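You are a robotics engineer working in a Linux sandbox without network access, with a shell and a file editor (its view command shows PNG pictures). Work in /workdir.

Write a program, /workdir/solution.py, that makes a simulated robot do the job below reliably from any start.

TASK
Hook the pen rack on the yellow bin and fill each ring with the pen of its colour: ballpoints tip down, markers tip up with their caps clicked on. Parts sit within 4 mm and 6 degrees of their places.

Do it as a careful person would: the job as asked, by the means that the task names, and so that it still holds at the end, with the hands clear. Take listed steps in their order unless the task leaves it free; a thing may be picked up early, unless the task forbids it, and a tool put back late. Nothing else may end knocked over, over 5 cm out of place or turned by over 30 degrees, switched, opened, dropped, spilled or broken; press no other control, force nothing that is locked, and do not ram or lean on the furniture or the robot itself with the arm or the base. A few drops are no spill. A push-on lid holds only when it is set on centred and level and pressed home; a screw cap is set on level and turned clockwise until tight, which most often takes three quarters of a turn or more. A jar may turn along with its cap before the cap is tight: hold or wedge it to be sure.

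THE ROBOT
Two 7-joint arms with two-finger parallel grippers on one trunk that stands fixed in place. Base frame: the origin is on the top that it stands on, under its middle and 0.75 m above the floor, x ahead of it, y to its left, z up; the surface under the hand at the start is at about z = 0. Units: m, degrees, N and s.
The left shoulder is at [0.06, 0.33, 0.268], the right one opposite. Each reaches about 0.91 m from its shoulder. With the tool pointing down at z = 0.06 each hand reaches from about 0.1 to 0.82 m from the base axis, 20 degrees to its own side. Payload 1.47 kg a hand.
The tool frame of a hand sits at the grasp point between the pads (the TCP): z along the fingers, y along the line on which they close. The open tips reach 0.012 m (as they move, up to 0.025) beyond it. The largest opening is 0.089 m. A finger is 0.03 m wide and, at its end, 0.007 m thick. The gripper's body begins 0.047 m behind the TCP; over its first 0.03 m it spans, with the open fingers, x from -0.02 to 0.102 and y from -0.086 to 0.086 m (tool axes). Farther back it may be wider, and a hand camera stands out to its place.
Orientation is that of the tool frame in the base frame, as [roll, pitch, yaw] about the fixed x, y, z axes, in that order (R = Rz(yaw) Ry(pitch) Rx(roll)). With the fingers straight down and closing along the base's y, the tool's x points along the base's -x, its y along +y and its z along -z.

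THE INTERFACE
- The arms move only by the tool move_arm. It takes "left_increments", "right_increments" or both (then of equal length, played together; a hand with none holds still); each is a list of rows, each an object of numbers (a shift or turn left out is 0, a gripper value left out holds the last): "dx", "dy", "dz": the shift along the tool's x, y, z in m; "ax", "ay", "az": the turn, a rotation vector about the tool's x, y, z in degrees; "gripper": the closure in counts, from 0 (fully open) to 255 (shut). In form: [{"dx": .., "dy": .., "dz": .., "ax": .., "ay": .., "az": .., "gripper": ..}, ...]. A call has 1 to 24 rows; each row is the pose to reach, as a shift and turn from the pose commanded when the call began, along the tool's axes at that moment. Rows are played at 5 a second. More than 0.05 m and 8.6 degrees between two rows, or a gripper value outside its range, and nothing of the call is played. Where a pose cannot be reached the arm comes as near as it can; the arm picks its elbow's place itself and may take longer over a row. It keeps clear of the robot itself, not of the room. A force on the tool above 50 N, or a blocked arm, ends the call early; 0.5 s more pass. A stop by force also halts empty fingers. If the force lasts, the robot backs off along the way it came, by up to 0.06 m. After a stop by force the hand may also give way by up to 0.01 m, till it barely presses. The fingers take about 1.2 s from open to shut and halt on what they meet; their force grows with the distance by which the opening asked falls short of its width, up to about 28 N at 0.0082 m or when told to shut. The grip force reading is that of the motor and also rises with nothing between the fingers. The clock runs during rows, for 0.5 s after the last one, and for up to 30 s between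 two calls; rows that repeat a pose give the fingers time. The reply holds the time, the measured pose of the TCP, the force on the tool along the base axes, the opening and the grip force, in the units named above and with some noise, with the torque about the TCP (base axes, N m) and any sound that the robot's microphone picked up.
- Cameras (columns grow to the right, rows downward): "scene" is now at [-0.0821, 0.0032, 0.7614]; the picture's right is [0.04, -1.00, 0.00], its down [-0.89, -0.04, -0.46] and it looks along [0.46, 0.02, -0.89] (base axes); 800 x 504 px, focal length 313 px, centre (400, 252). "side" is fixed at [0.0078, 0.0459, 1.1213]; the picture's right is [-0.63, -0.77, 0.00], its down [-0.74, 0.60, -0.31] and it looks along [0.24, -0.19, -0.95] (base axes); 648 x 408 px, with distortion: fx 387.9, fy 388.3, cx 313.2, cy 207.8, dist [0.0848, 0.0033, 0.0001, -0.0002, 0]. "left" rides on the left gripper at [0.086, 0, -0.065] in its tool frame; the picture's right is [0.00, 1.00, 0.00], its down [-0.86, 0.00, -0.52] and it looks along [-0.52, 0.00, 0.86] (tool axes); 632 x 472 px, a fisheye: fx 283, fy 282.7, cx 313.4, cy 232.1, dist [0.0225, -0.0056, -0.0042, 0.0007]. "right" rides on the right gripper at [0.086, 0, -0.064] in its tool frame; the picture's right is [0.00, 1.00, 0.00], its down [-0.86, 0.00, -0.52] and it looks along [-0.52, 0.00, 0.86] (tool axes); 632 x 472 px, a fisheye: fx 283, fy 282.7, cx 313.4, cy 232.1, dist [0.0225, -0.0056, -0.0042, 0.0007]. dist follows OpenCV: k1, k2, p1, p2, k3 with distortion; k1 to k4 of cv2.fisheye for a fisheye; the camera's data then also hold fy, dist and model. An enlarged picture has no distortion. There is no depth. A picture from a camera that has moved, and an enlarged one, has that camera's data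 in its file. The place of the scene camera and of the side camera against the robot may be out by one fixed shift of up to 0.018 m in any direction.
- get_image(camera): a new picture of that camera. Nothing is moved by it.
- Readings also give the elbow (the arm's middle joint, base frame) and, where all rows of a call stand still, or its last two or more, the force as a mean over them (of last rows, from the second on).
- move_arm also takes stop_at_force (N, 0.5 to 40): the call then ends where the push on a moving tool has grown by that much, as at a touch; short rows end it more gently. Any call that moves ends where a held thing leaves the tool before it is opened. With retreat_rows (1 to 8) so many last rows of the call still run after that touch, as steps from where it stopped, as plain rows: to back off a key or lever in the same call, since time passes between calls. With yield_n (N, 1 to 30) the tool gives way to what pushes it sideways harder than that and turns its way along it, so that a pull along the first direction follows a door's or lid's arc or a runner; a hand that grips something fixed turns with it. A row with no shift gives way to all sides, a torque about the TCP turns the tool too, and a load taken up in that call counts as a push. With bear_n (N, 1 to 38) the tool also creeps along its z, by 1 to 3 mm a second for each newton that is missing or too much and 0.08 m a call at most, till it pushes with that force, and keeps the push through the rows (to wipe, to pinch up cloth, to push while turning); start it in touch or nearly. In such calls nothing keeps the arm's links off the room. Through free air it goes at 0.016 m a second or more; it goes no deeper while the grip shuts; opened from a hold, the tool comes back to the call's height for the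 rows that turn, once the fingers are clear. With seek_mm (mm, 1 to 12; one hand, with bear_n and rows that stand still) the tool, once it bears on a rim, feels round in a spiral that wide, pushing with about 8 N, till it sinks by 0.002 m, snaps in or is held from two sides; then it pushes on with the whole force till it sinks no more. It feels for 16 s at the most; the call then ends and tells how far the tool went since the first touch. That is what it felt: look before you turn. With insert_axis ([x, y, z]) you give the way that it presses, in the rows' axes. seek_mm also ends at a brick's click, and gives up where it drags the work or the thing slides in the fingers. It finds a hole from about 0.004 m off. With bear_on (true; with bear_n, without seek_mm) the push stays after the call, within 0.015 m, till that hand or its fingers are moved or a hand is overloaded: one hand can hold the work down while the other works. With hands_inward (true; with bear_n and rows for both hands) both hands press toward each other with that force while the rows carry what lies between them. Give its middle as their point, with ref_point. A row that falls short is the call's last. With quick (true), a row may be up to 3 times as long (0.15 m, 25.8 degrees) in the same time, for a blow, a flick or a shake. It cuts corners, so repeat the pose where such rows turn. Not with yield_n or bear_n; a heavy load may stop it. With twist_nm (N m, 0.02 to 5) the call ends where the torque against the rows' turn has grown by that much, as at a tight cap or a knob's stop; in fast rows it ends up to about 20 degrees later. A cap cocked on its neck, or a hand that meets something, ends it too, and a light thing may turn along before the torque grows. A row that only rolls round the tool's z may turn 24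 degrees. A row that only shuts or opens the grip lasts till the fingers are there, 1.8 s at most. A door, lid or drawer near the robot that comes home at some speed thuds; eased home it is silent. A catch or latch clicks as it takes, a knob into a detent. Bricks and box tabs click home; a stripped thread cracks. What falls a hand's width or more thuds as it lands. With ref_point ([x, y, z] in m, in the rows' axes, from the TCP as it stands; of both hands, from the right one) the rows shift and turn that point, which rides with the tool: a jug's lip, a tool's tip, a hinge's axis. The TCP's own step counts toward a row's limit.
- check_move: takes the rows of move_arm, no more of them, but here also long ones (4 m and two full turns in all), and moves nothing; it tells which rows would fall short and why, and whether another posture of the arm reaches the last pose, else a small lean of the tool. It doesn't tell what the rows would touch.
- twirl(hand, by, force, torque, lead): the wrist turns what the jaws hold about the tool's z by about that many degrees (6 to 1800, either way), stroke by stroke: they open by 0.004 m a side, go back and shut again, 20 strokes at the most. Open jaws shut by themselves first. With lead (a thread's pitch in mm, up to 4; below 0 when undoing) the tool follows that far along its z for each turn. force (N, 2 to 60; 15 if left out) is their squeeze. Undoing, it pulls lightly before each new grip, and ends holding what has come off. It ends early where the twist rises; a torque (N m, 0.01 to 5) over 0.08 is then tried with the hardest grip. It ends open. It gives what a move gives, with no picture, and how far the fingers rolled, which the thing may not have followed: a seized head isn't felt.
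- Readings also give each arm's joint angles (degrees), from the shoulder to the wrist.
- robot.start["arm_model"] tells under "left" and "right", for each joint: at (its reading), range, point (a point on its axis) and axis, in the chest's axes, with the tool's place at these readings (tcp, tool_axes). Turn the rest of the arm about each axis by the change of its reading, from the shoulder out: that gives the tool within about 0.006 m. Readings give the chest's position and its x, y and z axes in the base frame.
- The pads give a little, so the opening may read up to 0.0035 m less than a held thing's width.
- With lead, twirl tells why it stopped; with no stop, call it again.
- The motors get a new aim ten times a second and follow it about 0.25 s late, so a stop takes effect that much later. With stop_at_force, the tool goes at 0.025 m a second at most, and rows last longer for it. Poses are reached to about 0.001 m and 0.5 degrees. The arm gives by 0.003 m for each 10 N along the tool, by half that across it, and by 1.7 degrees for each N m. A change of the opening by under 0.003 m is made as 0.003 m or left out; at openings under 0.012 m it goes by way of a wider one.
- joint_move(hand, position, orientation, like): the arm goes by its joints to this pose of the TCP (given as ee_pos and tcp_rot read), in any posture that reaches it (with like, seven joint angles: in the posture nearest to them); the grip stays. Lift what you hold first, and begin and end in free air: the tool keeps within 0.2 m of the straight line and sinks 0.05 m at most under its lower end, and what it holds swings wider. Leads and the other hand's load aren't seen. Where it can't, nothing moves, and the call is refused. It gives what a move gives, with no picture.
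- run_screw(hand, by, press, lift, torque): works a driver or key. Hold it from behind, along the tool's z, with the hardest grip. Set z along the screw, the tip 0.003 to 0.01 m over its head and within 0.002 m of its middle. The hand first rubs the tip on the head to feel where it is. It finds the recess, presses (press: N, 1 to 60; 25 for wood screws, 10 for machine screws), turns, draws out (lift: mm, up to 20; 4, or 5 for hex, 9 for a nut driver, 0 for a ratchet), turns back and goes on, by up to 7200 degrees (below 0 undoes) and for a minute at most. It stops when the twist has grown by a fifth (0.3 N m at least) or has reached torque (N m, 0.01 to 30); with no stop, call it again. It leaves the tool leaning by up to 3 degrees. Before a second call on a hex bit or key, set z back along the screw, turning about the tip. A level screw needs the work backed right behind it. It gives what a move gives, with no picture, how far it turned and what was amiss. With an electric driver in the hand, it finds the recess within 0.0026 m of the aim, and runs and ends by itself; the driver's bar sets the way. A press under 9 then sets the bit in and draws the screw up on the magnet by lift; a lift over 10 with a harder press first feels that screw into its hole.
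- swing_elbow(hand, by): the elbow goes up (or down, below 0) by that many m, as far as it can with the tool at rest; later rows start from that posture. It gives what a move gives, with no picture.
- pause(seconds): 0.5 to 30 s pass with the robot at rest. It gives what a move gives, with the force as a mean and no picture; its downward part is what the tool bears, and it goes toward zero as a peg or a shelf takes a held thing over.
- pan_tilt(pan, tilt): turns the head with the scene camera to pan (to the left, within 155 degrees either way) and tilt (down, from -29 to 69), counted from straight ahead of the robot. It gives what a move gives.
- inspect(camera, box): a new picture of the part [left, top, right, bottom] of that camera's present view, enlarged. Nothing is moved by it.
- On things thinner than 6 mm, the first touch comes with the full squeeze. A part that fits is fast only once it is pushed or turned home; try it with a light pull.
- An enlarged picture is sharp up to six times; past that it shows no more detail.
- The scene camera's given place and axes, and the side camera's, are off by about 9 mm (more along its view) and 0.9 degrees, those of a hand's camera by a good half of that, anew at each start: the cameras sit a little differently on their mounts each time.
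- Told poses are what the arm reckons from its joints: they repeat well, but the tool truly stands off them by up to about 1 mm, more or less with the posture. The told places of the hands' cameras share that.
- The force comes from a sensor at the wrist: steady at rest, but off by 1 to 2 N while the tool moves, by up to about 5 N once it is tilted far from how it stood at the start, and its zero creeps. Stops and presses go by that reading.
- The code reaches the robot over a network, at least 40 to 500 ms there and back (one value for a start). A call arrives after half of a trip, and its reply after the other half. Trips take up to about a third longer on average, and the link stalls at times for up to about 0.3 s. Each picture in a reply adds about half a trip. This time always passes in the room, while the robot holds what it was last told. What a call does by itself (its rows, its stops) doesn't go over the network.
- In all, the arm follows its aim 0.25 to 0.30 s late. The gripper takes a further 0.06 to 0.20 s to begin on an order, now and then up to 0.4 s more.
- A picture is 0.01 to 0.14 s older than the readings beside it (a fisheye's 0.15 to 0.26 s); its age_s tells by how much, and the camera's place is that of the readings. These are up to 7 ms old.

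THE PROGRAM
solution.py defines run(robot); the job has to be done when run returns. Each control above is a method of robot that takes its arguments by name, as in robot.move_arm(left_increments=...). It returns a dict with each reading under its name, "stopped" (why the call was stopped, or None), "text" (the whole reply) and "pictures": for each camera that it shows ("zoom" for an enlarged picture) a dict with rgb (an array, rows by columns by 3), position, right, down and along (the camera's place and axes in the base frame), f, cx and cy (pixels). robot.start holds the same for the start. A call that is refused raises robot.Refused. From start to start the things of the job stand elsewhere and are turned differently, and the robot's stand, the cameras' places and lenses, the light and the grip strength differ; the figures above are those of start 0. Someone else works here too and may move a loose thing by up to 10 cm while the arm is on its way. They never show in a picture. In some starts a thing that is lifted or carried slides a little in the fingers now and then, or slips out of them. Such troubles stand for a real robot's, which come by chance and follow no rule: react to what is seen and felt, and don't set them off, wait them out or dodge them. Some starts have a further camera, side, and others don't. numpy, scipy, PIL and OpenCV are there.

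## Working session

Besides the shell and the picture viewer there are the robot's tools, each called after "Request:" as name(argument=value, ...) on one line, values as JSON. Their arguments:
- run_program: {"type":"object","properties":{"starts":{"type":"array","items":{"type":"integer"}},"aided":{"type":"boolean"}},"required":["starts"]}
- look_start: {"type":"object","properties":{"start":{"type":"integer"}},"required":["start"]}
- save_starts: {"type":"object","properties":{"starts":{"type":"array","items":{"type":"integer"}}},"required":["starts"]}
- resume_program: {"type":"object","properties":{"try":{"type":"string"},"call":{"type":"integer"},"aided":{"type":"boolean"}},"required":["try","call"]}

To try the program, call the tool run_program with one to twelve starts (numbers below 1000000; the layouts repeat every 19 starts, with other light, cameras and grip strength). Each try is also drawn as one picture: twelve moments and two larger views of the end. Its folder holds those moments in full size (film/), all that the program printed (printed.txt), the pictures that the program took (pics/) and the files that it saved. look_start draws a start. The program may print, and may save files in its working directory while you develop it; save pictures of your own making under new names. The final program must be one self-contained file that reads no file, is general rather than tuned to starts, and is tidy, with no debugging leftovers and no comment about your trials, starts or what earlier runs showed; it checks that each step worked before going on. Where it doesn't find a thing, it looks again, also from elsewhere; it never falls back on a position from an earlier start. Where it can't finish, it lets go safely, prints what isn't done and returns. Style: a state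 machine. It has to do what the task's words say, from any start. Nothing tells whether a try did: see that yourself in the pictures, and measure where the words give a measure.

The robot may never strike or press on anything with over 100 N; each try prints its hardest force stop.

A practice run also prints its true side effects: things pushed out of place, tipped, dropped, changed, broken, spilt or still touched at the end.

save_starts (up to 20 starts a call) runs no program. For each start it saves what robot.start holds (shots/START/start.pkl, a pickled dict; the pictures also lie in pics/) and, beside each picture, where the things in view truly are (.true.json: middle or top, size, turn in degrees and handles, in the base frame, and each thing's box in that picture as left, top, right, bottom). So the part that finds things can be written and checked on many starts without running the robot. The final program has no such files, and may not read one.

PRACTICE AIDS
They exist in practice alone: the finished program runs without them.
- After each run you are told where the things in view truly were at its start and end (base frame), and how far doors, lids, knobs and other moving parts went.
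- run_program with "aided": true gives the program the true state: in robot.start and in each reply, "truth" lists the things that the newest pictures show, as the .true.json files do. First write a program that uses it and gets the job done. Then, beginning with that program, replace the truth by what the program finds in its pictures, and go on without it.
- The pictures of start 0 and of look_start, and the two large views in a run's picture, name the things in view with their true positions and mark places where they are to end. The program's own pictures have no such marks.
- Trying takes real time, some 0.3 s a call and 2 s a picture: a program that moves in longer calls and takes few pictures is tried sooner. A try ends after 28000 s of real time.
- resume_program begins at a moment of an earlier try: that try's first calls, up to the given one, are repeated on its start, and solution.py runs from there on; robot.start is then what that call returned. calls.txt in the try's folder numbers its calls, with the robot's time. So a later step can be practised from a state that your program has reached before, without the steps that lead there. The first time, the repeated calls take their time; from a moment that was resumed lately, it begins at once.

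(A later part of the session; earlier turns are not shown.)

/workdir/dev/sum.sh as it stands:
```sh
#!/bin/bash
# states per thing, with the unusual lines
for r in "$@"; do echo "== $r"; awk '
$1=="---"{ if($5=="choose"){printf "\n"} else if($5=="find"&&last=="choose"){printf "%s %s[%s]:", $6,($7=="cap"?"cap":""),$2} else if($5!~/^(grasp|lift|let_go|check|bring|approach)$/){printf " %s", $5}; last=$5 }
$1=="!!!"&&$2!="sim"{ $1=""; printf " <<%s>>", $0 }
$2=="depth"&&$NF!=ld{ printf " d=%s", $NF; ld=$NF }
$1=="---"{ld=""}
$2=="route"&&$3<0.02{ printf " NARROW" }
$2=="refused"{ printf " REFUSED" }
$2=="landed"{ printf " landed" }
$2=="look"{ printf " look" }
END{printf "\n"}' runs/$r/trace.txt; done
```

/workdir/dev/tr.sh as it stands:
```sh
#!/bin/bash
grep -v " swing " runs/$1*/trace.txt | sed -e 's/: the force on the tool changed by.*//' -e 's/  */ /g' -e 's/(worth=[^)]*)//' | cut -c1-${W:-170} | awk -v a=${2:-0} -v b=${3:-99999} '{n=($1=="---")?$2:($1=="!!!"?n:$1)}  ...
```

Request:
run_program(starts=[324,325,326,327,328,329,330,331,332,333,334,335])

```text
start 324: the program ran to its end; ended at 711 s after 453 calls; force stops 0; side effects: none; picture: runs/041_start324/film.png
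truly, at the start (base frame, m): pen rack middle [0.487, 0.139, 0.038], turned 98.0 degrees; permanent marker middle [0.251, 0.098, 0.009], turned 14.0 degrees; chart marker middle [0.178, -0.211, 0.008], turned 169.0 degrees; chart marker middle [0.189, -0.29, 0.008], turned 167.0 degrees; chart marker middle [0.191, 0.273, 0.009], turned -83.0 degrees; ballpoint pen middle [0.27, 0.278, 0.005], turned 161.0 degrees; ballpoint pen middle [0.186, -0.023, 0.005], turned -173.0 degrees; ballpoint pen middle [0.486, 0.3, 0.005], turned -76.0 degrees; ballpoint pen middle [0.25, -0.075, 0.005], turned -1.0 degrees; marker cap middle [0.455, -0.3, 0.021], turned -125.0 degrees; marker cap middle [0.313, -0.261, 0.021], turned -43.0 degrees; mains module middle [0.41, -0.38, 0.023], turned -90.0 degrees; jack carrier middle [0.33, -0.38, 0.023], turned -90.0 degrees; jack carrier middle [0.41, -0.45, 0.023], turned -90.0 degrees; parts bin middle [0.381, -0.086, 0.055], turned -89.0 degrees; fuse module middle [0.33, -0.45, 0.023], turned -90.0 degrees
truly, at the end (base frame, m): pen rack middle [0.38, -0.019, 0.106], turned -90.0 degrees; permanent marker middle [0.327, 0.002, 0.14], turned -56.0 degrees; chart marker middle [0.362, 0.002, 0.14], turned -111.0 degrees; chart marker middle [0.397, 0.002, 0.14], turned -81.0 degrees; chart marker middle [0.432, 0.002, 0.14], turned -105.0 degrees; ballpoint pen middle [0.331, -0.056, 0.137], turned 105.0 degrees; ballpoint pen middle [0.366, -0.056, 0.137], turned 105.0 degrees; ballpoint pen middle [0.398, -0.056, 0.137], turned 107.0 degrees; ballpoint pen middle [0.435, -0.061, 0.137], turned 75.0 degrees; marker cap middle [0.362, 0.002, 0.194], turned -126.0 degrees; marker cap middle [0.397, 0.002, 0.194], turned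 -159.0 degrees
truly, parts that move: blue pen button slides from 0 (shut) to 5 (open) mm: -0 at the start, -0 to -0 on the way, -0 at the end; white pen button slides from 0 (shut) to 5 (open) mm: -0 at the start, -0 to -0 on the way, -0 at the end; clear pen button slides from 0 (shut) to 5 (open) mm: -0 at the start, -0 to -0 on the way, -0 at the end; cable box lid turns from 0 (shut) to 105 (open) degrees: -0 at the start, -0 to -0 on the way, -0 at the end; red pen button slides from 0 (shut) to 5 (open) mm: -0 at the start, -0 to -0 on the way, -0 at the end
The rack is on the bin and all pens are in it.
sim 711 s, real 975 s, calls 453

start 325: the program ran to its end; ended at 649 s after 437 calls; force stops 0; side effects: none; picture: runs/041_start325/film.png
truly, at the start (base frame, m): pen rack middle [0.54, 0.169, 0.038], turned -99.0 degrees; permanent marker middle [0.249, 0.1, 0.009], turned 4.0 degrees; chart marker middle [0.27, -0.24, 0.008], turned -173.0 degrees; chart marker middle [0.216, -0.306, 0.008], turned 99.0 degrees; chart marker middle [0.19, 0.255, 0.009], turned -74.0 degrees; ballpoint pen middle [0.274, 0.256, 0.005], turned 155.0 degrees; ballpoint pen middle [0.203, -0.119, 0.005], turned 175.0 degrees; ballpoint pen middle [0.444, 0.28, 0.005], turned -106.0 degrees; ballpoint pen middle [0.256, -0.121, 0.005], turned 1.0 degrees; marker cap middle [0.492, -0.305, 0.021], turned -34.0 degrees; marker cap middle [0.441, -0.301, 0.021], turned 6.0 degrees; parts bin middle [0.381, -0.086, 0.055], turned -89.0 degrees; marker cap middle [0.253, 0.046, 0.01], turned 4.0 degrees; mains module middle [0.41, -0.38, 0.023], turned -90.0 degrees; jack carrier middle [0.33, -0.38, 0.023], turned -90.0 degrees; cable box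 lid middle [0.506, -0.1, -0.001], turned to -0.0 degrees (shut 0.0, open 105.0)
truly, at the end (base frame, m): pen rack middle [0.381, -0.016, 0.106], turned -89.0 degrees; permanent marker middle [0.329, 0.003, 0.14], turned -30.0 degrees; chart marker middle [0.363, 0.003, 0.14], turned -119.0 degrees; chart marker middle [0.398, 0.005, 0.14], turned -83.0 degrees; chart marker middle [0.433, 0.005, 0.14], turned -89.0 degrees; ballpoint pen middle [0.331, -0.055, 0.137], turned 105.0 degrees; ballpoint pen middle [0.367, -0.057, 0.137], turned 104.0 degrees; ballpoint pen middle [0.401, -0.054, 0.137], turned 92.0 degrees; ballpoint pen middle [0.437, -0.056, 0.137], turned 118.0 degrees; marker cap middle [0.363, 0.003, 0.194], turned -36.0 degrees; marker cap middle [0.398, 0.005, 0.194], turned 40.0 degrees
truly, parts that move: cable box lid turns from 0 (shut) to 105 (open) degrees: -0 at the start, -0 to -0 on the way, -0 at the end; blue pen button slides from 0 (shut) to 5 (open) mm: -0 at the start, -0 to -0 on the way, -0 at the end; red pen button slides from 0 (shut) to 5 (open) mm: -0 at the start, -0 to -0 on the way, -0 at the end; clear pen button slides from 0 (shut) to 5 (open) mm: -0 at the start, -0 to -0 on the way, -0 at the end; white pen button slides from 0 (shut) to 5 (open) mm: -0 at the start, -0 to -0 on the way, -0 at the end
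The rack is on the bin and all pens are in it.
sim 649 s, real 890 s, calls 437

start 326: the program ran to its end; ended at 778 s after 428 calls; force stops 0; side effects: none; picture: runs/041_start326/film.png
truly, at the start (base frame, m): pen rack middle [0.454, 0.133, 0.038], turned -102.0 degrees; permanent marker middle [0.248, 0.108, 0.009], turned 6.0 degrees; chart marker middle [0.196, -0.233, 0.008], turned 172.0 degrees; chart marker middle [0.26, -0.298, 0.008], turned 178.0 degrees; chart marker middle [0.17, 0.228, 0.009], turned -80.0 degrees; ballpoint pen middle [0.298, 0.201, 0.005], turned -172.0 degrees; ballpoint pen middle [0.187, -0.046, 0.005], turned 176.0 degrees; ballpoint pen middle [0.427, 0.291, 0.005], turned -88.0 degrees; ballpoint pen middle [0.244, -0.109, 0.005], turned 2.0 degrees; marker cap middle [0.413, -0.281, 0.021], turned -5.0 degrees; marker cap middle [0.347, -0.246, 0.021], turned 115.0 degrees; parts bin middle [0.381, -0.086, 0.055], turned -89.0 degrees; mains module middle [0.41, -0.38, 0.023], turned -90.0 degrees; marker cap middle [0.254, 0.054, 0.01], turned 6.0 degrees; jack carrier middle [0.33, -0.38, 0.023], turned -90.0 degrees; clear pen button middle [0.247, -0.18, 0.005], slid to -0.0 (shut 0.0, open 0.005)
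truly, at the end (base frame, m): pen rack middle [0.379, -0.017, 0.106], turned -89.0 degrees; permanent marker middle [0.327, 0.003, 0.14], turned -149.0 degrees; chart marker middle [0.36, 0.003, 0.14], turned 109.0 degrees; chart marker middle [0.396, 0.003, 0.14], turned 91.0 degrees; chart marker middle [0.431, 0.004, 0.14], turned 75.0 degrees; ballpoint pen middle [0.329, -0.056, 0.137], turned 121.0 degrees; ballpoint pen middle [0.365, -0.056, 0.137], turned 106.0 degrees; ballpoint pen middle [0.4, -0.055, 0.137], turned 106.0 degrees; ballpoint pen middle [0.433, -0.053, 0.137], turned 148.0 degrees; marker cap middle [0.36, 0.003, 0.194], turned 49.0 degrees; marker cap middle [0.396, 0.003, 0.194], turned -160.0 degrees
truly, parts that move: clear pen button slides from 0 (shut) to 5 (open) mm: -0 at the start, -0 to -0 on the way, -0 at the end; cable box lid turns from 0 (shut) to 105 (open) degrees: -0 at the start, -0 to -0 on the way, -0 at the end; white pen button slides from 0 (shut) to 5 (open) mm: -0 at the start, -0 to -0 on the way, -0 at the end; red pen button slides from 0 (shut) to 5 (open) mm: -0 at the start, -0 to -0 on the way, -0 at the end; blue pen button slides from 0 (shut) to 5 (open) mm: -0 at the start, -0 to -0 on the way, -0 at the end
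The rack is on the bin and all pens are in it.
sim 778 s, real 989 s, calls 428

start 327: the program ran to its end; ended at 827 s after 453 calls; force stops 0; side effects: none; picture: runs/041_start327/film.png
truly, at the start (base frame, m): pen rack middle [0.448, 0.149, 0.038], turned 117.0 degrees; permanent marker middle [0.242, 0.104, 0.009], turned 17.0 degrees; chart marker middle [0.27, -0.243, 0.008], turned -175.0 degrees; chart marker middle [0.257, -0.285, 0.008], turned -179.0 degrees; chart marker middle [0.204, 0.3, 0.009], turned -91.0 degrees; ballpoint pen middle [0.303, 0.232, 0.005], turned -171.0 degrees; ballpoint pen middle [0.2, -0.078, 0.005], turned -179.0 degrees; ballpoint pen middle [0.456, 0.308, 0.005], turned -87.0 degrees; ballpoint pen middle [0.241, -0.129, 0.005], turned 1.0 degrees; marker cap middle [0.474, -0.267, 0.021], turned 60.0 degrees; marker cap middle [0.488, -0.186, 0.021], turned 7.0 degrees; parts bin middle [0.381, -0.086, 0.055], turned -89.0 degrees; clear pen button middle [0.244, -0.199, 0.005], slid to -0.0 (shut 0.0, open 0.005); jack carrier middle [0.33, -0.38, 0.023], turned -90.0 degrees; mains module middle [0.41, -0.38, 0.023], turned -90.0 degrees; cable box lid middle [0.506, -0.1, -0.001], turned to -0.0 degrees (shut 0.0, open 105.0)
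truly, at the end (base frame, m): pen rack middle [0.38, -0.016, 0.106], turned -89.0 degrees; permanent marker middle [0.327, 0.003, 0.14], turned 60.0 degrees; chart marker middle [0.363, 0.003, 0.14], turned -118.0 degrees; chart marker middle [0.398, 0.004, 0.14], turned -89.0 degrees; chart marker middle [0.432, 0.004, 0.14], turned 85.0 degrees; ballpoint pen middle [0.329, -0.055, 0.137], turned 122.0 degrees; ballpoint pen middle [0.364, -0.055, 0.137], turned 108.0 degrees; ballpoint pen middle [0.402, -0.057, 0.137], turned 109.0 degrees; ballpoint pen middle [0.436, -0.054, 0.137], turned 118.0 degrees; marker cap middle [0.363, 0.003, 0.194], turned 56.0 degrees; marker cap middle [0.398, 0.004, 0.194], turned 37.0 degrees
truly, parts that move: clear pen button slides from 0 (shut) to 5 (open) mm: -0 at the start, -0 to -0 on the way, -0 at the end; cable box lid turns from 0 (shut) to 105 (open) degrees: -0 at the start, -0 to -0 on the way, -0 at the end; white pen button slides from 0 (shut) to 5 (open) mm: -0 at the start, -0 to -0 on the way, -0 at the end; red pen button slides from 0 (shut) to 5 (open) mm: -0 at the start, -0 to -0 on the way, -0 at the end; blue pen button slides from 0 (shut) to 5 (open) mm: -0 at the start, -0 to -0 on the way, -0 at the end
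The rack is on the bin and all pens are in it.
sim 827 s, real 1033 s, calls 453

start 328: the program ran to its end; ended at 1024 s after 718 calls; force stops 0; side effects: none; picture: runs/041_start328/film.png
truly, at the start (base frame, m): pen rack middle [0.518, 0.539, 0.038], turned -84.0 degrees; permanent marker middle [0.246, 0.502, 0.009], turned 16.0 degrees; chart marker middle [0.189, 0.199, 0.008], turned 170.0 degrees; chart marker middle [0.206, 0.089, 0.008], turned 179.0 degrees; chart marker middle [0.108, 0.651, 0.009], turned -104.0 degrees; ballpoint pen middle [0.281, 0.69, 0.005], turned 154.0 degrees; ballpoint pen middle [0.211, 0.339, 0.005], turned -176.0 degrees; ballpoint pen middle [0.437, 0.697, 0.005], turned -101.0 degrees; ballpoint pen middle [0.253, 0.309, 0.005], turned -7.0 degrees; marker cap middle [0.361, 0.154, 0.021], turned -79.0 degrees; marker cap middle [0.422, 0.095, 0.021], turned 140.0 degrees; mains module middle [0.41, 0.02, 0.023], turned -90.0 degrees; jack carrier middle [0.33, 0.02, 0.023], turned -90.0 degrees; jack carrier middle [0.41, -0.05, 0.023], turned -90.0 degrees; fuse module middle [0.33, -0.05, 0.023], turned -90.0 degrees; blank module middle [0.25, 0.02, 0.023], turned -90.0 degrees
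truly, at the end (base frame, m): pen rack middle [0.378, 0.383, 0.106], turned -89.0 degrees; permanent marker middle [0.326, 0.403, 0.14], turned -2.0 degrees; chart marker middle [0.361, 0.403, 0.14], turned -120.0 degrees; chart marker middle [0.395, 0.404, 0.14], turned -90.0 degrees; chart marker middle [0.43, 0.403, 0.14], turned -74.0 degrees; ballpoint pen middle [0.329, 0.341, 0.137], turned 105.0 degrees; ballpoint pen middle [0.365, 0.342, 0.137], turned 90.0 degrees; ballpoint pen middle [0.399, 0.344, 0.137], turned 91.0 degrees; ballpoint pen middle [0.434, 0.342, 0.137], turned 103.0 degrees; marker cap middle [0.361, 0.403, 0.194], turned -2.0 degrees; marker cap middle [0.395, 0.404, 0.194], turned -115.0 degrees
truly, parts that move: blue pen button slides from 0 (shut) to 5 (open) mm: -0 at the start, -0 to -0 on the way, -0 at the end; white pen button slides from 0 (shut) to 5 (open) mm: -0 at the start, -0 to -0 on the way, -0 at the end; cable box lid turns from 0 (shut) to 105 (open) degrees: -0 at the start, -0 to -0 on the way, -0 at the end; clear pen button slides from 0 (shut) to 5 (open) mm: -0 at the start, -0 to -0 on the way, -0 at the end; red pen button slides from 0 (shut) to 5 (open) mm: -0 at the start, -0 to -0 on the way, -0 at the end
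clear: it is not in the fingers
clear: it is not in the fingers
The rack is on the bin and all pens are in it.
sim 1024 s, real 1410 s, calls 718

start 329: the program ran to its end; ended at 1172 s after 705 calls; force stops 0; side effects: none; picture: runs/041_start329/film.png
truly, at the start (base frame, m): pen rack middle [0.438, 0.136, 0.038], turned -80.0 degrees; permanent marker middle [0.245, 0.102, 0.009], turned 21.0 degrees; chart marker middle [0.164, -0.204, 0.008], turned 179.0 degrees; chart marker middle [0.218, -0.25, 0.008], turned 176.0 degrees; chart marker middle [0.175, 0.29, 0.009], turned -97.0 degrees; ballpoint pen middle [0.304, 0.271, 0.005], turned 169.0 degrees; ballpoint pen middle [0.188, -0.05, 0.005], turned -162.0 degrees; ballpoint pen middle [0.475, 0.301, 0.005], turned -111.0 degrees; ballpoint pen middle [0.254, -0.106, 0.005], turned -13.0 degrees; marker cap middle [0.406, -0.249, 0.021], turned 41.0 degrees; marker cap middle [0.487, -0.275, 0.021], turned 121.0 degrees; parts bin middle [0.381, -0.086, 0.055], turned -89.0 degrees; marker cap middle [0.265, 0.052, 0.01], turned 21.0 degrees; mains module middle [0.41, -0.38, 0.023], turned -90.0 degrees; jack carrier middle [0.33, -0.38, 0.023], turned -90.0 degrees; blank module middle [0.25, -0.38, 0.023], turned -90.0 degrees
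truly, at the end (base frame, m): pen rack middle [0.374, 0.001, 0.106], turned -78.0 degrees; permanent marker middle [0.318, 0.01, 0.14], turned -44.0 degrees; chart marker middle [0.353, 0.017, 0.14], turned 116.0 degrees; chart marker middle [0.387, 0.024, 0.14], turned 95.0 degrees; chart marker middle [0.422, 0.031, 0.14], turned 145.0 degrees; ballpoint pen middle [0.334, -0.049, 0.137], turned 117.0 degrees; ballpoint pen middle [0.368, -0.04, 0.137], turned 116.0 degrees; ballpoint pen middle [0.403, -0.035, 0.137], turned 103.0 degrees; ballpoint pen middle [0.436, -0.029, 0.137], turned 86.0 degrees; marker cap middle [0.384, -0.034, 0.014], turned -160.0 degrees; marker cap middle [0.387, 0.024, 0.194], turned 156.0 degrees
truly, parts that move: cable box lid turns from 0 (shut) to 105 (open) degrees: -0 at the start, -0 to -0 on the way, -0 at the end; white pen button slides from 0 (shut) to 5 (open) mm: -0 at the start, -0 to -0 on the way, -0 at the end; blue pen button slides from 0 (shut) to 5 (open) mm: -0 at the start, -0 to -0 on the way, -0 at the end; clear pen button slides from 0 (shut) to 5 (open) mm: -0 at the start, -0 to -0 on the way, -0 at the end; red pen button slides from 0 (shut) to 5 (open) mm: -0 at the start, -0 to -0 on the way, -0 at the end
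orange cap: the right arm was stopped on its way
orange cap: not found
Not done: orange cap.
sim 1172 s, real 1564 s, calls 705

start 330: the program ran to its end; ended at 702 s after 461 calls; force stops 0; side effects: none; picture: runs/041_start330/film.png
truly, at the start (base frame, m): pen rack middle [0.489, 0.131, 0.038], turned -97.0 degrees; permanent marker middle [0.247, 0.105, 0.009], turned 16.0 degrees; chart marker middle [0.176, -0.222, 0.008], turned -180.0 degrees; chart marker middle [0.2, -0.274, 0.008], turned 176.0 degrees; chart marker middle [0.081, 0.206, 0.009], turned -134.0 degrees; ballpoint pen middle [0.301, 0.296, 0.005], turned -166.0 degrees; ballpoint pen middle [0.194, -0.058, 0.005], turned 175.0 degrees; ballpoint pen middle [0.465, 0.29, 0.005], turned -47.0 degrees; ballpoint pen middle [0.264, -0.092, 0.005], turned 7.0 degrees; marker cap middle [0.507, -0.342, 0.021], turned 93.0 degrees; marker cap middle [0.392, -0.254, 0.021], turned -145.0 degrees; parts bin middle [0.381, -0.086, 0.055], turned -89.0 degrees; marker cap middle [0.261, 0.053, 0.01], turned 16.0 degrees; white pen button middle [0.2, 0.012, 0.005], slid to -0.0 (shut 0.0, open 0.005); cable box lid middle [0.506, -0.1, -0.001], turned to -0.0 degrees (shut 0.0, open 105.0); clear pen button middle [0.274, -0.162, 0.005], slid to -0.0 (shut 0.0, open 0.005)
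truly, at the end (base frame, m): pen rack middle [0.381, -0.015, 0.106], turned -90.0 degrees; permanent marker middle [0.329, 0.005, 0.14], turned -15.0 degrees; chart marker middle [0.363, 0.005, 0.14], turned -118.0 degrees; chart marker middle [0.398, 0.005, 0.14], turned -89.0 degrees; chart marker middle [0.434, 0.006, 0.14], turned 108.0 degrees; ballpoint pen middle [0.332, -0.056, 0.137], turned 121.0 degrees; ballpoint pen middle [0.368, -0.056, 0.137], turned 107.0 degrees; ballpoint pen middle [0.4, -0.053, 0.137], turned 106.0 degrees; ballpoint pen middle [0.437, -0.054, 0.137], turned 90.0 degrees; marker cap middle [0.363, 0.005, 0.194], turned 81.0 degrees; marker cap middle [0.398, 0.005, 0.194], turned -114.0 degrees
truly, parts that move: white pen button slides from 0 (shut) to 5 (open) mm: -0 at the start, -0 to -0 on the way, -0 at the end; cable box lid turns from 0 (shut) to 105 (open) degrees: -0 at the start, -0 to -0 on the way, -0 at the end; clear pen button slides from 0 (shut) to 5 (open) mm: -0 at the start, -0 to -0 on the way, -0 at the end; red pen button slides from 0 (shut) to 5 (open) mm: -0 at the start, -0 to -0 on the way, -0 at the end; blue pen button slides from 0 (shut) to 5 (open) mm: -0 at the start, -0 to -0 on the way, -0 at the end
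The rack is on the bin and all pens are in it.
sim 702 s, real 945 s, calls 461

start 331: the program ran to its end; ended at 776 s after 439 calls; force stops 0; side effects: none; picture: runs/041_start331/film.png
truly, at the start (base frame, m): pen rack middle [0.45, 0.544, 0.038], turned -97.0 degrees; permanent marker middle [0.239, 0.505, 0.009], turned 26.0 degrees; chart marker middle [0.203, 0.175, 0.008], turned 175.0 degrees; chart marker middle [0.277, 0.101, 0.008], turned 129.0 degrees; chart marker middle [0.133, 0.635, 0.009], turned -113.0 degrees; ballpoint pen middle [0.277, 0.667, 0.005], turned 164.0 degrees; ballpoint pen middle [0.191, 0.301, 0.005], turned 165.0 degrees; ballpoint pen middle [0.404, 0.672, 0.005], turned -112.0 degrees; ballpoint pen middle [0.267, 0.337, 0.005], turned 5.0 degrees; marker cap middle [0.311, 0.152, 0.021], turned -150.0 degrees; marker cap middle [0.4, 0.12, 0.021], turned -176.0 degrees; mains module middle [0.41, 0.02, 0.023], turned -90.0 degrees; jack carrier middle [0.41, -0.05, 0.023], turned -90.0 degrees; jack carrier middle [0.33, 0.02, 0.023], turned -90.0 degrees; fuse module middle [0.33, -0.05, 0.023], turned -90.0 degrees; marker cap middle [0.112, 0.585, 0.009], turned -113.0 degrees
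truly, at the end (base frame, m): pen rack middle [0.418, 0.382, 0.106], turned -89.0 degrees; permanent marker middle [0.365, 0.402, 0.14], turned 37.0 degrees; chart marker middle [0.399, 0.402, 0.14], turned 106.0 degrees; chart marker middle [0.435, 0.402, 0.14], turned 89.0 degrees; chart marker middle [0.47, 0.403, 0.14], turned -59.0 degrees; ballpoint pen middle [0.369, 0.338, 0.137], turned 106.0 degrees; ballpoint pen middle [0.403, 0.344, 0.137], turned 118.0 degrees; ballpoint pen middle [0.438, 0.34, 0.137], turned 90.0 degrees; ballpoint pen middle [0.474, 0.342, 0.137], turned 76.0 degrees; marker cap middle [0.399, 0.402, 0.194], turned -55.0 degrees; marker cap middle [0.435, 0.402, 0.194], turned -137.0 degrees
truly, parts that move: white pen button slides from 0 (shut) to 5 (open) mm: -0 at the start, -0 to -0 on the way, -0 at the end; cable box lid turns from 0 (shut) to 105 (open) degrees: -0 at the start, -0 to -0 on the way, -0 at the end; clear pen button slides from 0 (shut) to 5 (open) mm: -0 at the start, -0 to -0 on the way, -0 at the end; blue pen button slides from 0 (shut) to 5 (open) mm: -0 at the start, -0 to -0 on the way, -0 at the end; red pen button slides from 0 (shut) to 5 (open) mm: -0 at the start, -0 to -0 on the way, -0 at the end
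The rack is on the bin and all pens are in it.
sim 776 s, real 1044 s, calls 439

start 332: the program ran to its end; ended at 943 s after 561 calls; force stops 0; side effects: none; picture: runs/041_start332/film.png
truly, at the start (base frame, m): pen rack middle [0.435, 0.176, 0.038], turned -91.0 degrees; permanent marker middle [0.239, 0.145, 0.009], turned 10.0 degrees; chart marker middle [0.206, -0.205, 0.008], turned 179.0 degrees; chart marker middle [0.249, -0.256, 0.008], turned -179.0 degrees; chart marker middle [0.18, 0.34, 0.009], turned -100.0 degrees; ballpoint pen middle [0.282, 0.244, 0.005], turned -178.0 degrees; ballpoint pen middle [0.178, -0.006, 0.005], turned 165.0 degrees; ballpoint pen middle [0.494, 0.332, 0.005], turned -96.0 degrees; ballpoint pen middle [0.261, -0.089, 0.005], turned 10.0 degrees; marker cap middle [0.5, 0.026, 0.021], turned 41.0 degrees; marker cap middle [0.41, -0.241, 0.021], turned -41.0 degrees; parts bin middle [0.381, -0.036, 0.055], turned -89.0 degrees; cable box lid middle [0.506, -0.05, -0.001], turned to -0.0 degrees (shut 0.0, open 105.0); mains module middle [0.41, -0.33, 0.023], turned -90.0 degrees; clear pen button middle [0.275, -0.158, 0.005], slid to -0.0 (shut 0.0, open 0.005); jack carrier middle [0.33, -0.33, 0.023], turned -90.0 degrees
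truly, at the end (base frame, m): pen rack middle [0.414, 0.035, 0.106], turned -88.0 degrees; permanent marker middle [0.36, 0.054, 0.14], turned -147.0 degrees; chart marker middle [0.395, 0.055, 0.14], turned -103.0 degrees; chart marker middle [0.431, 0.056, 0.14], turned -87.0 degrees; chart marker middle [0.466, 0.057, 0.14], turned -108.0 degrees; ballpoint pen middle [0.367, -0.006, 0.137], turned 122.0 degrees; ballpoint pen middle [0.398, -0.009, 0.137], turned 107.0 degrees; ballpoint pen middle [0.437, -0.004, 0.137], turned 92.0 degrees; ballpoint pen middle [0.471, -0.003, 0.137], turned 118.0 degrees; marker cap middle [0.395, 0.055, 0.194], turned 60.0 degrees; marker cap middle [0.431, 0.056, 0.194], turned -37.0 degrees
truly, parts that move: cable box lid turns from 0 (shut) to 105 (open) degrees: -0 at the start, -0 to -0 on the way, -0 at the end; clear pen button slides from 0 (shut) to 5 (open) mm: -0 at the start, -0 to -0 on the way, -0 at the end; blue pen button slides from 0 (shut) to 5 (open) mm: -0 at the start, -0 to -0 on the way, -0 at the end; red pen button slides from 0 (shut) to 5 (open) mm: -0 at the start, -0 to -0 on the way, -0 at the end; white pen button slides from 0 (shut) to 5 (open) mm: -0 at the start, -0 to -0 on the way, -0 at the end
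clear: it did not go into its ring
The rack is on the bin and all pens are in it.
sim 943 s, real 1311 s, calls 561

start 333: the program ran to its end; ended at 756 s after 509 calls; force stops 0; side effects: none; picture: runs/041_start333/film.png
truly, at the start (base frame, m): pen rack middle [0.384, 0.102, 0.038], turned 105.0 degrees; permanent marker middle [0.184, 0.052, 0.009], turned 19.0 degrees; chart marker middle [0.218, -0.295, 0.008], turned -173.0 degrees; chart marker middle [0.211, -0.345, 0.008], turned 177.0 degrees; chart marker middle [0.068, 0.194, 0.009], turned -132.0 degrees; ballpoint pen middle [0.228, 0.202, 0.005], turned 168.0 degrees; ballpoint pen middle [0.14, -0.194, 0.005], turned 168.0 degrees; ballpoint pen middle [0.358, 0.25, 0.005], turned -64.0 degrees; ballpoint pen middle [0.21, -0.131, 0.005], turned 12.0 degrees; marker cap middle [0.43, -0.324, 0.021], turned -180.0 degrees; marker cap middle [0.337, -0.286, 0.021], turned 93.0 degrees; mains module middle [0.36, -0.43, 0.023], turned -90.0 degrees; parts bin middle [0.331, -0.136, 0.055], turned -89.0 degrees; jack carrier middle [0.28, -0.43, 0.023], turned -90.0 degrees; marker cap middle [0.201, 0.001, 0.01], turned 19.0 degrees; blank module middle [0.2, -0.43, 0.023], turned -90.0 degrees
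truly, at the end (base frame, m): pen rack middle [0.331, -0.067, 0.106], turned -90.0 degrees; permanent marker middle [0.277, -0.048, 0.14], turned -46.0 degrees; chart marker middle [0.312, -0.047, 0.14], turned -119.0 degrees; chart marker middle [0.348, -0.048, 0.14], turned 90.0 degrees; chart marker middle [0.384, -0.047, 0.14], turned 107.0 degrees; ballpoint pen middle [0.281, -0.106, 0.137], turned 102.0 degrees; ballpoint pen middle [0.314, -0.107, 0.137], turned 106.0 degrees; ballpoint pen middle [0.35, -0.105, 0.137], turned 105.0 degrees; ballpoint pen middle [0.385, -0.105, 0.137], turned 106.0 degrees; marker cap middle [0.312, -0.048, 0.194], turned -134.0 degrees; marker cap middle [0.348, -0.048, 0.194], turned -56.0 degrees
truly, parts that move: blue pen button slides from 0 (shut) to 5 (open) mm: -0 at the start, -0 to -0 on the way, -0 at the end; white pen button slides from 0 (shut) to 5 (open) mm: -0 at the start, -0 to -0 on the way, -0 at the end; cable box lid turns from 0 (shut) to 105 (open) degrees: -0 at the start, -0 to -0 on the way, -0 at the end; clear pen button slides from 0 (shut) to 5 (open) mm: -0 at the start, -0 to -0 on the way, -0 at the end; red pen button slides from 0 (shut) to 5 (open) mm: -0 at the start, -0 to -0 on the way, -0 at the end
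The rack is on the bin and all pens are in it.
sim 756 s, real 1043 s, calls 509

start 334: the program ran to its end; ended at 709 s after 428 calls; force stops 0; side effects: none; picture: runs/041_start334/film.png
truly, at the start (base frame, m): pen rack middle [0.493, 0.159, 0.038], turned -77.0 degrees; permanent marker middle [0.235, 0.093, 0.009], turned 25.0 degrees; chart marker middle [0.213, -0.235, 0.008], turned -174.0 degrees; chart marker middle [0.225, -0.295, 0.008], turned -106.0 degrees; chart marker middle [0.157, 0.24, 0.009], turned -120.0 degrees; ballpoint pen middle [0.281, 0.273, 0.005], turned 150.0 degrees; ballpoint pen middle [0.193, -0.057, 0.005], turned -172.0 degrees; ballpoint pen middle [0.423, 0.265, 0.005], turned -94.0 degrees; ballpoint pen middle [0.265, -0.08, 0.005], turned 5.0 degrees; marker cap middle [0.45, -0.293, 0.021], turned -55.0 degrees; marker cap middle [0.509, -0.076, 0.021], turned 99.0 degrees; parts bin middle [0.381, -0.086, 0.055], turned -89.0 degrees; marker cap middle [0.258, 0.044, 0.01], turned 25.0 degrees; clear pen button middle [0.272, -0.15, 0.005], slid to -0.0 (shut 0.0, open 0.005); white pen button middle [0.183, 0.012, 0.005], slid to -0.0 (shut 0.0, open 0.005); jack carrier middle [0.33, -0.38, 0.023], turned -90.0 degrees
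truly, at the end (base frame, m): pen rack middle [0.38, -0.02, 0.106], turned -89.0 degrees; permanent marker middle [0.328, 0.0, 0.14], turned 53.0 degrees; chart marker middle [0.363, 0.0, 0.14], turned 103.0 degrees; chart marker middle [0.397, 0.0, 0.14], turned 92.0 degrees; chart marker middle [0.433, 0.0, 0.14], turned 91.0 degrees; ballpoint pen middle [0.328, -0.062, 0.137], turned 107.0 degrees; ballpoint pen middle [0.366, -0.06, 0.137], turned 105.0 degrees; ballpoint pen middle [0.401, -0.061, 0.137], turned 91.0 degrees; ballpoint pen middle [0.436, -0.06, 0.137], turned 123.0 degrees; marker cap middle [0.364, -0.001, 0.194], turned -10.0 degrees; marker cap middle [0.397, 0.0, 0.194], turned 110.0 degrees
truly, parts that move: clear pen button slides from 0 (shut) to 5 (open) mm: -0 at the start, -0 to -0 on the way, -0 at the end; white pen button slides from 0 (shut) to 5 (open) mm: -0 at the start, -0 to -0 on the way, -0 at the end; cable box lid turns from 0 (shut) to 105 (open) degrees: -0 at the start, -0 to -0 on the way, -0 at the end; blue pen button slides from 0 (shut) to 5 (open) mm: -0 at the start, -0 to -0 on the way, -0 at the end; red pen button slides from 0 (shut) to 5 (open) mm: -0 at the start, -0 to -0 on the way, -0 at the end
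The rack is on the bin and all pens are in it.
sim 709 s, real 925 s, calls 428

start 335: the program ran to its end; ended at 650 s after 437 calls; force stops 0; side effects: none; picture: runs/041_start335/film.png
truly, at the start (base frame, m): pen rack middle [0.491, 0.034, 0.038], turned -101.0 degrees; permanent marker middle [0.237, 0.013, 0.009], turned 18.0 degrees; chart marker middle [0.266, -0.341, 0.008], turned -170.0 degrees; chart marker middle [0.236, -0.403, 0.008], turned 105.0 degrees; chart marker middle [0.152, 0.158, 0.009], turned -100.0 degrees; ballpoint pen middle [0.283, 0.179, 0.005], turned 162.0 degrees; ballpoint pen middle [0.18, -0.144, 0.005], turned 171.0 degrees; ballpoint pen middle [0.474, 0.206, 0.005], turned -72.0 degrees; ballpoint pen middle [0.246, -0.172, 0.005], turned 6.0 degrees; marker cap middle [0.347, -0.402, 0.021], turned 49.0 degrees; marker cap middle [0.504, -0.181, 0.021], turned 176.0 degrees; parts bin middle [0.381, -0.186, 0.055], turned -89.0 degrees; blue pen button middle [0.407, 0.184, 0.005], slid to -0.0 (shut 0.0, open 0.005); cable box lid middle [0.506, -0.2, -0.001], turned to -0.0 degrees (shut 0.0, open 105.0); marker cap middle [0.254, -0.039, 0.01], turned 18.0 degrees; jack carrier middle [0.33, -0.48, 0.023], turned -90.0 degrees
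truly, at the end (base frame, m): pen rack middle [0.38, -0.118, 0.106], turned -88.0 degrees; permanent marker middle [0.327, -0.099, 0.14], turned -36.0 degrees; chart marker middle [0.362, -0.098, 0.14], turned -100.0 degrees; chart marker middle [0.397, -0.097, 0.14], turned 93.0 degrees; chart marker middle [0.433, -0.096, 0.14], turned -70.0 degrees; ballpoint pen middle [0.333, -0.159, 0.137], turned 122.0 degrees; ballpoint pen middle [0.366, -0.156, 0.137], turned 107.0 degrees; ballpoint pen middle [0.401, -0.158, 0.137], turned 92.0 degrees; ballpoint pen middle [0.437, -0.158, 0.137], turned 104.0 degrees; marker cap middle [0.362, -0.098, 0.194], turned 142.0 degrees; marker cap middle [0.397, -0.097, 0.194], turned -172.0 degrees
truly, parts that move: blue pen button slides from 0 (shut) to 5 (open) mm: -0 at the start, -0 to -0 on the way, -0 at the end; cable box lid turns from 0 (shut) to 105 (open) degrees: -0 at the start, -0 to -0 on the way, -0 at the end; white pen button slides from 0 (shut) to 5 (open) mm: -0 at the start, -0 to -0 on the way, -0 at the end; red pen button slides from 0 (shut) to 5 (open) mm: -0 at the start, -0 to -0 on the way, -0 at the end; clear pen button slides from 0 (shut) to 5 (open) mm: -0 at the start, -0 to -0 on the way, -0 at the end
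The rack is on the bin and all pens are in it.
sim 650 s, real 934 s, calls 437
```

```bash
cd /workdir && dev/sum.sh 041_start329 041_start328 041_start332 | cut -c1-420; awk '$1=="---"{p=($6=="orange"&&$7=="cap")} p' runs/041_start329/trace.txt | sed 's/  */ /g' | cut -c1-220 | head -50
```

```text
== 041_start329
 survey sweep look
rack [28]: examine hook
black [53]: examine REFUSED REFUSED REFUSED REFUSED REFUSED REFUSED REFUSED REFUSED REFUSED REFUSED REFUSED REFUSED REFUSED REFUSED REFUSED set_down find examine REFUSED insert d=0.0413
teal [133]: look find look find examine set_down find examine insert d=0.0417
orange [200]: examine set_down REFUSED REFUSED find examine insert d=0.0417
purple [259]: examine insert d=0.0427
orange cap[289]: examine << orange cap: the right arm was stopped on its way>> recover relocate find look find look find put_off
purple cap[310]: examine press
orange cap[338]: peer find look find look find look find look find look find scout find examine find look find look find scout find scout find examine find examine find examine find examine find examine find examine find look find peer find peer find peer find examine find examine find look find scout find << orange cap: not found>> give_up
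red [512]: examine insert relocate insert d=0.0401
white [558]: examine insert d=0.0397
blue [593]: examine set_down find examine insert d=0.0404
clear [661]: examine insert d=0.0395
 finish report << Not done: orange cap.>>
== 041_start328
 survey sweep look
rack [28]: examine hook
black [54]: examine insert d=0.0419
teal [84]: examine insert d=0.0422
orange [114]: examine insert d=0.0427
purple [151]: examine insert d=0.0432
orange cap[185]: examine press
purple cap[216]: examine press
red [245]: examine insert d=0.0405
white [277]: examine insert d=0.0404
blue [320]: examine insert d=0.0408
clear [353]: examine find examine find examine find peer find look find examine find peer find examine find peer find look find examine find examine find examine find scout find peer find examine find look find examine find peer find examine find examine find examine find examine find examine find examine find look find examine find examine find scout find examine find look find scout find examine find examine << cle
 finish report << The rack is on the bin and all pens are in it.>>
== 041_start332
 survey sweep look
rack [30]: examine hook
black [55]: examine insert d=0.0422
teal [86]: examine set_down find examine insert d=0.0424
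orange [152]: examine insert d=0.0421
purple [184]: examine insert d=0.0428
orange cap[217]: put_off
purple cap[217]: examine press
orange cap[248]: peer nudge find examine press
red [292]: examine insert d=0.0406
white [333]: examine insert d=0.0402
blue [368]: examine set_down REFUSED find examine insert d=0.0403
clear [438]: peer nudge find examine REFUSED insert d=-0.0037 d=-0.0029 d=-0.0015 << clear: it did not go into its ring>> recover insert set_down find examine insert d=0.0405
 finish report << The rack is on the bin and all pens are in it.>>
--- 289 t=458 real=616,43,225M find orange cap right
--- 289 t=458 real=616,43,225M approach orange cap right
 289 sighting <[ 405.3 -247.5 0. ] rv[ 3.1 -90. 3.1] yaw4.0> 0.9717 (np.float64(0.5501703441929017), 'right', 0)
 289 route 0.0300 1
 290 swing right [ 3. 0. -3. 0. -0. -0. 1.] 464.0000
 291 swing right [ 2. 0. -2. -0. -1. 0. 0.] 465.6000
--- 291 t=466 real=626,47,225M examine orange cap right
 295 rest <[ 404.3 -248.2 0. ] rv[ 46.7 -80.9 46.7] yaw60.0> [0.9833 1.0000 1.0000 1.0000]
 295 rest <[ 411. -265. 8.8] rv[ 0. 0. 111.3] yaw111.3> [0.4000 0.4167 0.4500 0.4500 0.4000 0.4167 0.4333 0.4167]
 295 match [1.0000 0.7626] -0.0800
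 295 grip (kind=0 opening=0.0315 cost=0.0000) <[47. 0. 0.] rv[-110.4 -29.6 110.4] yaw90.0>
--- 295 t=469 real=633,48,225M grasp orange cap right
--- 298 t=476 real=638,48,225M lift orange cap right
 298 lift 0.0373 [0. 0. 0.]
--- 299 t=478 real=640,48,225M bring orange cap right
 299 deliveries [(cost=0.3501 hand=right choice=300.7832) (cost=0.3521 hand=right choice=315.7832) (cost=0.3599 hand=right choice=315.7832)]
 299 route 0.0300 1
 300 swing right [ 2. 0. -2. -0. -1. 0. 1.] 480.7000
 301 stopped stopped (right hand): the held thing left the tool; the commanded pose is now the measured one
!!! orange cap: the right arm was stopped on its way
--- 301 t=482 real=646,48,225M recover orange cap right
--- 302 t=485 real=648,48,225M relocate orange cap right
 304 rack <[378.4 -30.1 114. ] rv[ 0. 0. -89.4] yaw-89.4> 0.8509 0.8754
--- 304 t=486 real=651,49,225M find orange cap right
 304 look at [ 0.4 -0.05 0. ]
 304 route 0.0300 1
 305 swing right [-0. -0. 0. 0. -0. -0. 0.] 487.8000
--- 307 t=489 real=657,50,225M find orange cap right
 307 look at [ 0.45 -0.2 0. ]
 307 route 0.0300 1
 308 swing right [ 1. 0. -1. -0. -0. -0. 0.] 492.0000
--- 310 t=493 real=663,50,225M find orange cap right
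--- 310 t=493 real=663,50,225M approach orange cap right
 310 sighting <[381.9 -69.6 0. ] rv[ 0. -90. 0.] yaw0.0> 0.9918 []
--- 310 t=493 real=663,50,225M put_off orange cap right
--- 310 t=493 real=664,50,225M choose orange cap right
--- 338 t=538 real=732,56,225M find orange cap right
--- 338 t=538 real=732,56,225M approach orange cap right
 338 sighting <[381.9 -69.6 0. ] rv[ 0. -90. 0.] yaw0.0> 0.9918 []
--- 338 t=538 real=732,56,225M peer orange cap right
 338 route 0.0300 2
 339 swing right [-3. -0. 3. 0. 1. -0. -0.] 540.4000
 340 swing right [-2. -0. 2. -0. 0. 0. 0.] 541.5000
 342 match [] 0.9200
--- 342 t=543 real=741,57,225M find orange cap right
 342 look at [ 0.4 -0.05 0. ]
 342 route 0.0300 1
 343 swing right [ 0. -0. -0. 0. 0. -0. -0.] 545.0000
--- 345 t=546 real=747,58,225M find orange cap right
 345 look at [0.7 0. 0. ]
```

```bash
cd /workdir && W=150 dev/tr.sh 041_start329 342 520 | grep -v " route \| rest \|--- .* find " | head -120
```

```text
 342 match [] 0.9200
 342 look at [ 0.4 -0.05 0. ]
 345 look at [0.7 0. 0. ]
 345 look at [ 0.35 -0.2 0. ]
 348 look at [0.05 0.05 0. ]
 352 look at [0.65 0.2 0. ]
--- 364 t=576 real=783,60,225M scout orange cap left
--- 380 t=597 real=814,63,225M approach orange cap right
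 380 sighting <[ 255.9 -518.2 0. ] rv[ 18.8 -88.6 18.8] yaw24.0> 0.9873 (np.float64(1.0509401228382007), 'right', 0)
--- 385 t=609 real=828,65,225M examine orange cap right
 389 match [1.0000 1.0000] 0.0700
 389 look at [ 0.75 -0.25 0. ]
 389 look at [0.3 0.35 0. ]
--- 399 t=630 real=853,67,225M scout orange cap left
--- 417 t=658 real=886,69,225M scout orange cap right
--- 426 t=669 real=908,72,225M approach orange cap right
 426 sighting <[-140.1 -316.2 0. ] rv[ 37.5 -84.2 37.5] yaw48.0> 0.9222 (np.float64(1.557262619902602), 'right', 0)
--- 438 t=696 real=938,78,225M examine orange cap right
 442 match [0.7117 0.6575] 0.4200
--- 442 t=699 real=946,79,225M approach orange cap right
 442 sighting <[-104.1 -241.9 0. ] rv[ 40.6 -83.2 40.6] yaw52.0> 0.9678 (np.float64(1.4892440666728932), 'right', 0)
--- 443 t=704 real=951,81,225M examine orange cap right
 445 match [] 0.9200
--- 445 t=705 real=955,82,225M approach orange cap right
 445 sighting <[-112.2 -282.2 0. ] rv[ 46.7 -80.9 46.7] yaw60.0> 0.8605 (np.float64(1.5223745798571184), 'right', 0)
--- 446 t=709 real=961,84,225M examine orange cap right
 450 match [0.9102 0.8435] 0.6700
--- 450 t=713 real=967,85,225M approach orange cap right
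 450 sighting <[-106.3 -149.5 0. ] rv[ 90.7 -52.4 90.7] yaw120.0> 0.8737 (np.float64(2.477130968157311), 'right', 0)
--- 455 t=726 real=981,88,225M examine orange cap right
 457 match [] 0.9200
--- 457 t=727 real=984,88,225M approach orange cap right
 457 sighting <[-156.1 -256.3 0. ] rv[ -3.1 -90. -3.1] yaw-4.0> 0.8736 (np.float64(1.1778837291484585), 'right', 0)
--- 458 t=732 real=990,90,225M examine orange cap right
 460 match [] 0.9200
--- 460 t=733 real=993,91,225M approach orange cap right
 460 sighting <[ 252.7 -519.9 0. ] rv[ 9.4 -89.6 9.4] yaw12.0> 1.0369 (np.float64(1.6869489168886465), 'right', 0)
--- 466 t=747 real=1009,93,225M examine orange cap right
 470 match [1.0000 0.7727] 0.2800
 470 look at [-0.15 -0.25 0. ]
--- 477 t=762 real=1030,95,225M approach orange cap right
 477 sighting <[381.9 -69.6 0. ] rv[ 0. -90. 0.] yaw0.0> 0.9918 []
--- 477 t=762 real=1030,95,225M peer orange cap right
 486 match [1.0000 0.7567] 0.0637
--- 486 t=779 real=1050,97,225M approach orange cap right
 486 sighting <[448.7 -2.9 8.8] rv[ 0. 0. 172.] yaw172.0> 0.3416 []
--- 486 t=779 real=1050,97,225M peer orange cap right
 490 match [] 0.9200
--- 490 t=786 real=1063,98,225M approach orange cap right
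 490 sighting <[ 0.9 52.1 8.7] rv[ 0. 0. -8.] yaw-8.0> 0.7995 []
--- 490 t=786 real=1063,99,225M peer orange cap right
 497 match [] 0.9200
--- 497 t=802 real=1083,101,225M approach orange cap right
 497 sighting <[-108.9 -50.2 0. ] rv[ 49.8 -79.7 49.8] yaw64.0> 0.8453 (np.float64(2.853298950121605), 'right', 12)
--- 504 t=833 real=1128,120,225M examine orange cap right
 506 match [] 0.9200
--- 506 t=834 real=1132,121,225M approach orange cap right
 506 sighting <[-163.8 -166.2 0. ] rv[-12.6 -89.4 -12.6] yaw-16.0> 0.8005 (np.float64(1.3225663583843272), 'right', 0)
--- 507 t=839 real=1138,123,225M examine orange cap right
 509 match [] 0.9200
 509 look at [-0.15 -0.15 0. ]
--- 512 t=844 real=1147,125,225M scout orange cap right
!!! orange cap: not found
--- 512 t=844 real=1148,125,225M give_up orange cap right
--- 512 t=844 real=1148,125,225M choose orange cap right
--- 512 t=844 real=1148,125,225M approach red right
 512 sighting <[287.4 210.5 5.2] rv[ 0. 0. 76.] yaw76.0> 0.9100 (np.float64(1.9399400200483397), 'right', 0)
--- 516 t=861 real=1170,134,225M examine red right
 520 match [0.9353] -0.1834
 520 grip (kind=0 opening=0.0235 cost=0.0000) <[67. 0. 20.2] rv[180. 0. 0.] yaw0.0>
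--- 520 t=864 real=1176,135,225M grasp red right
```

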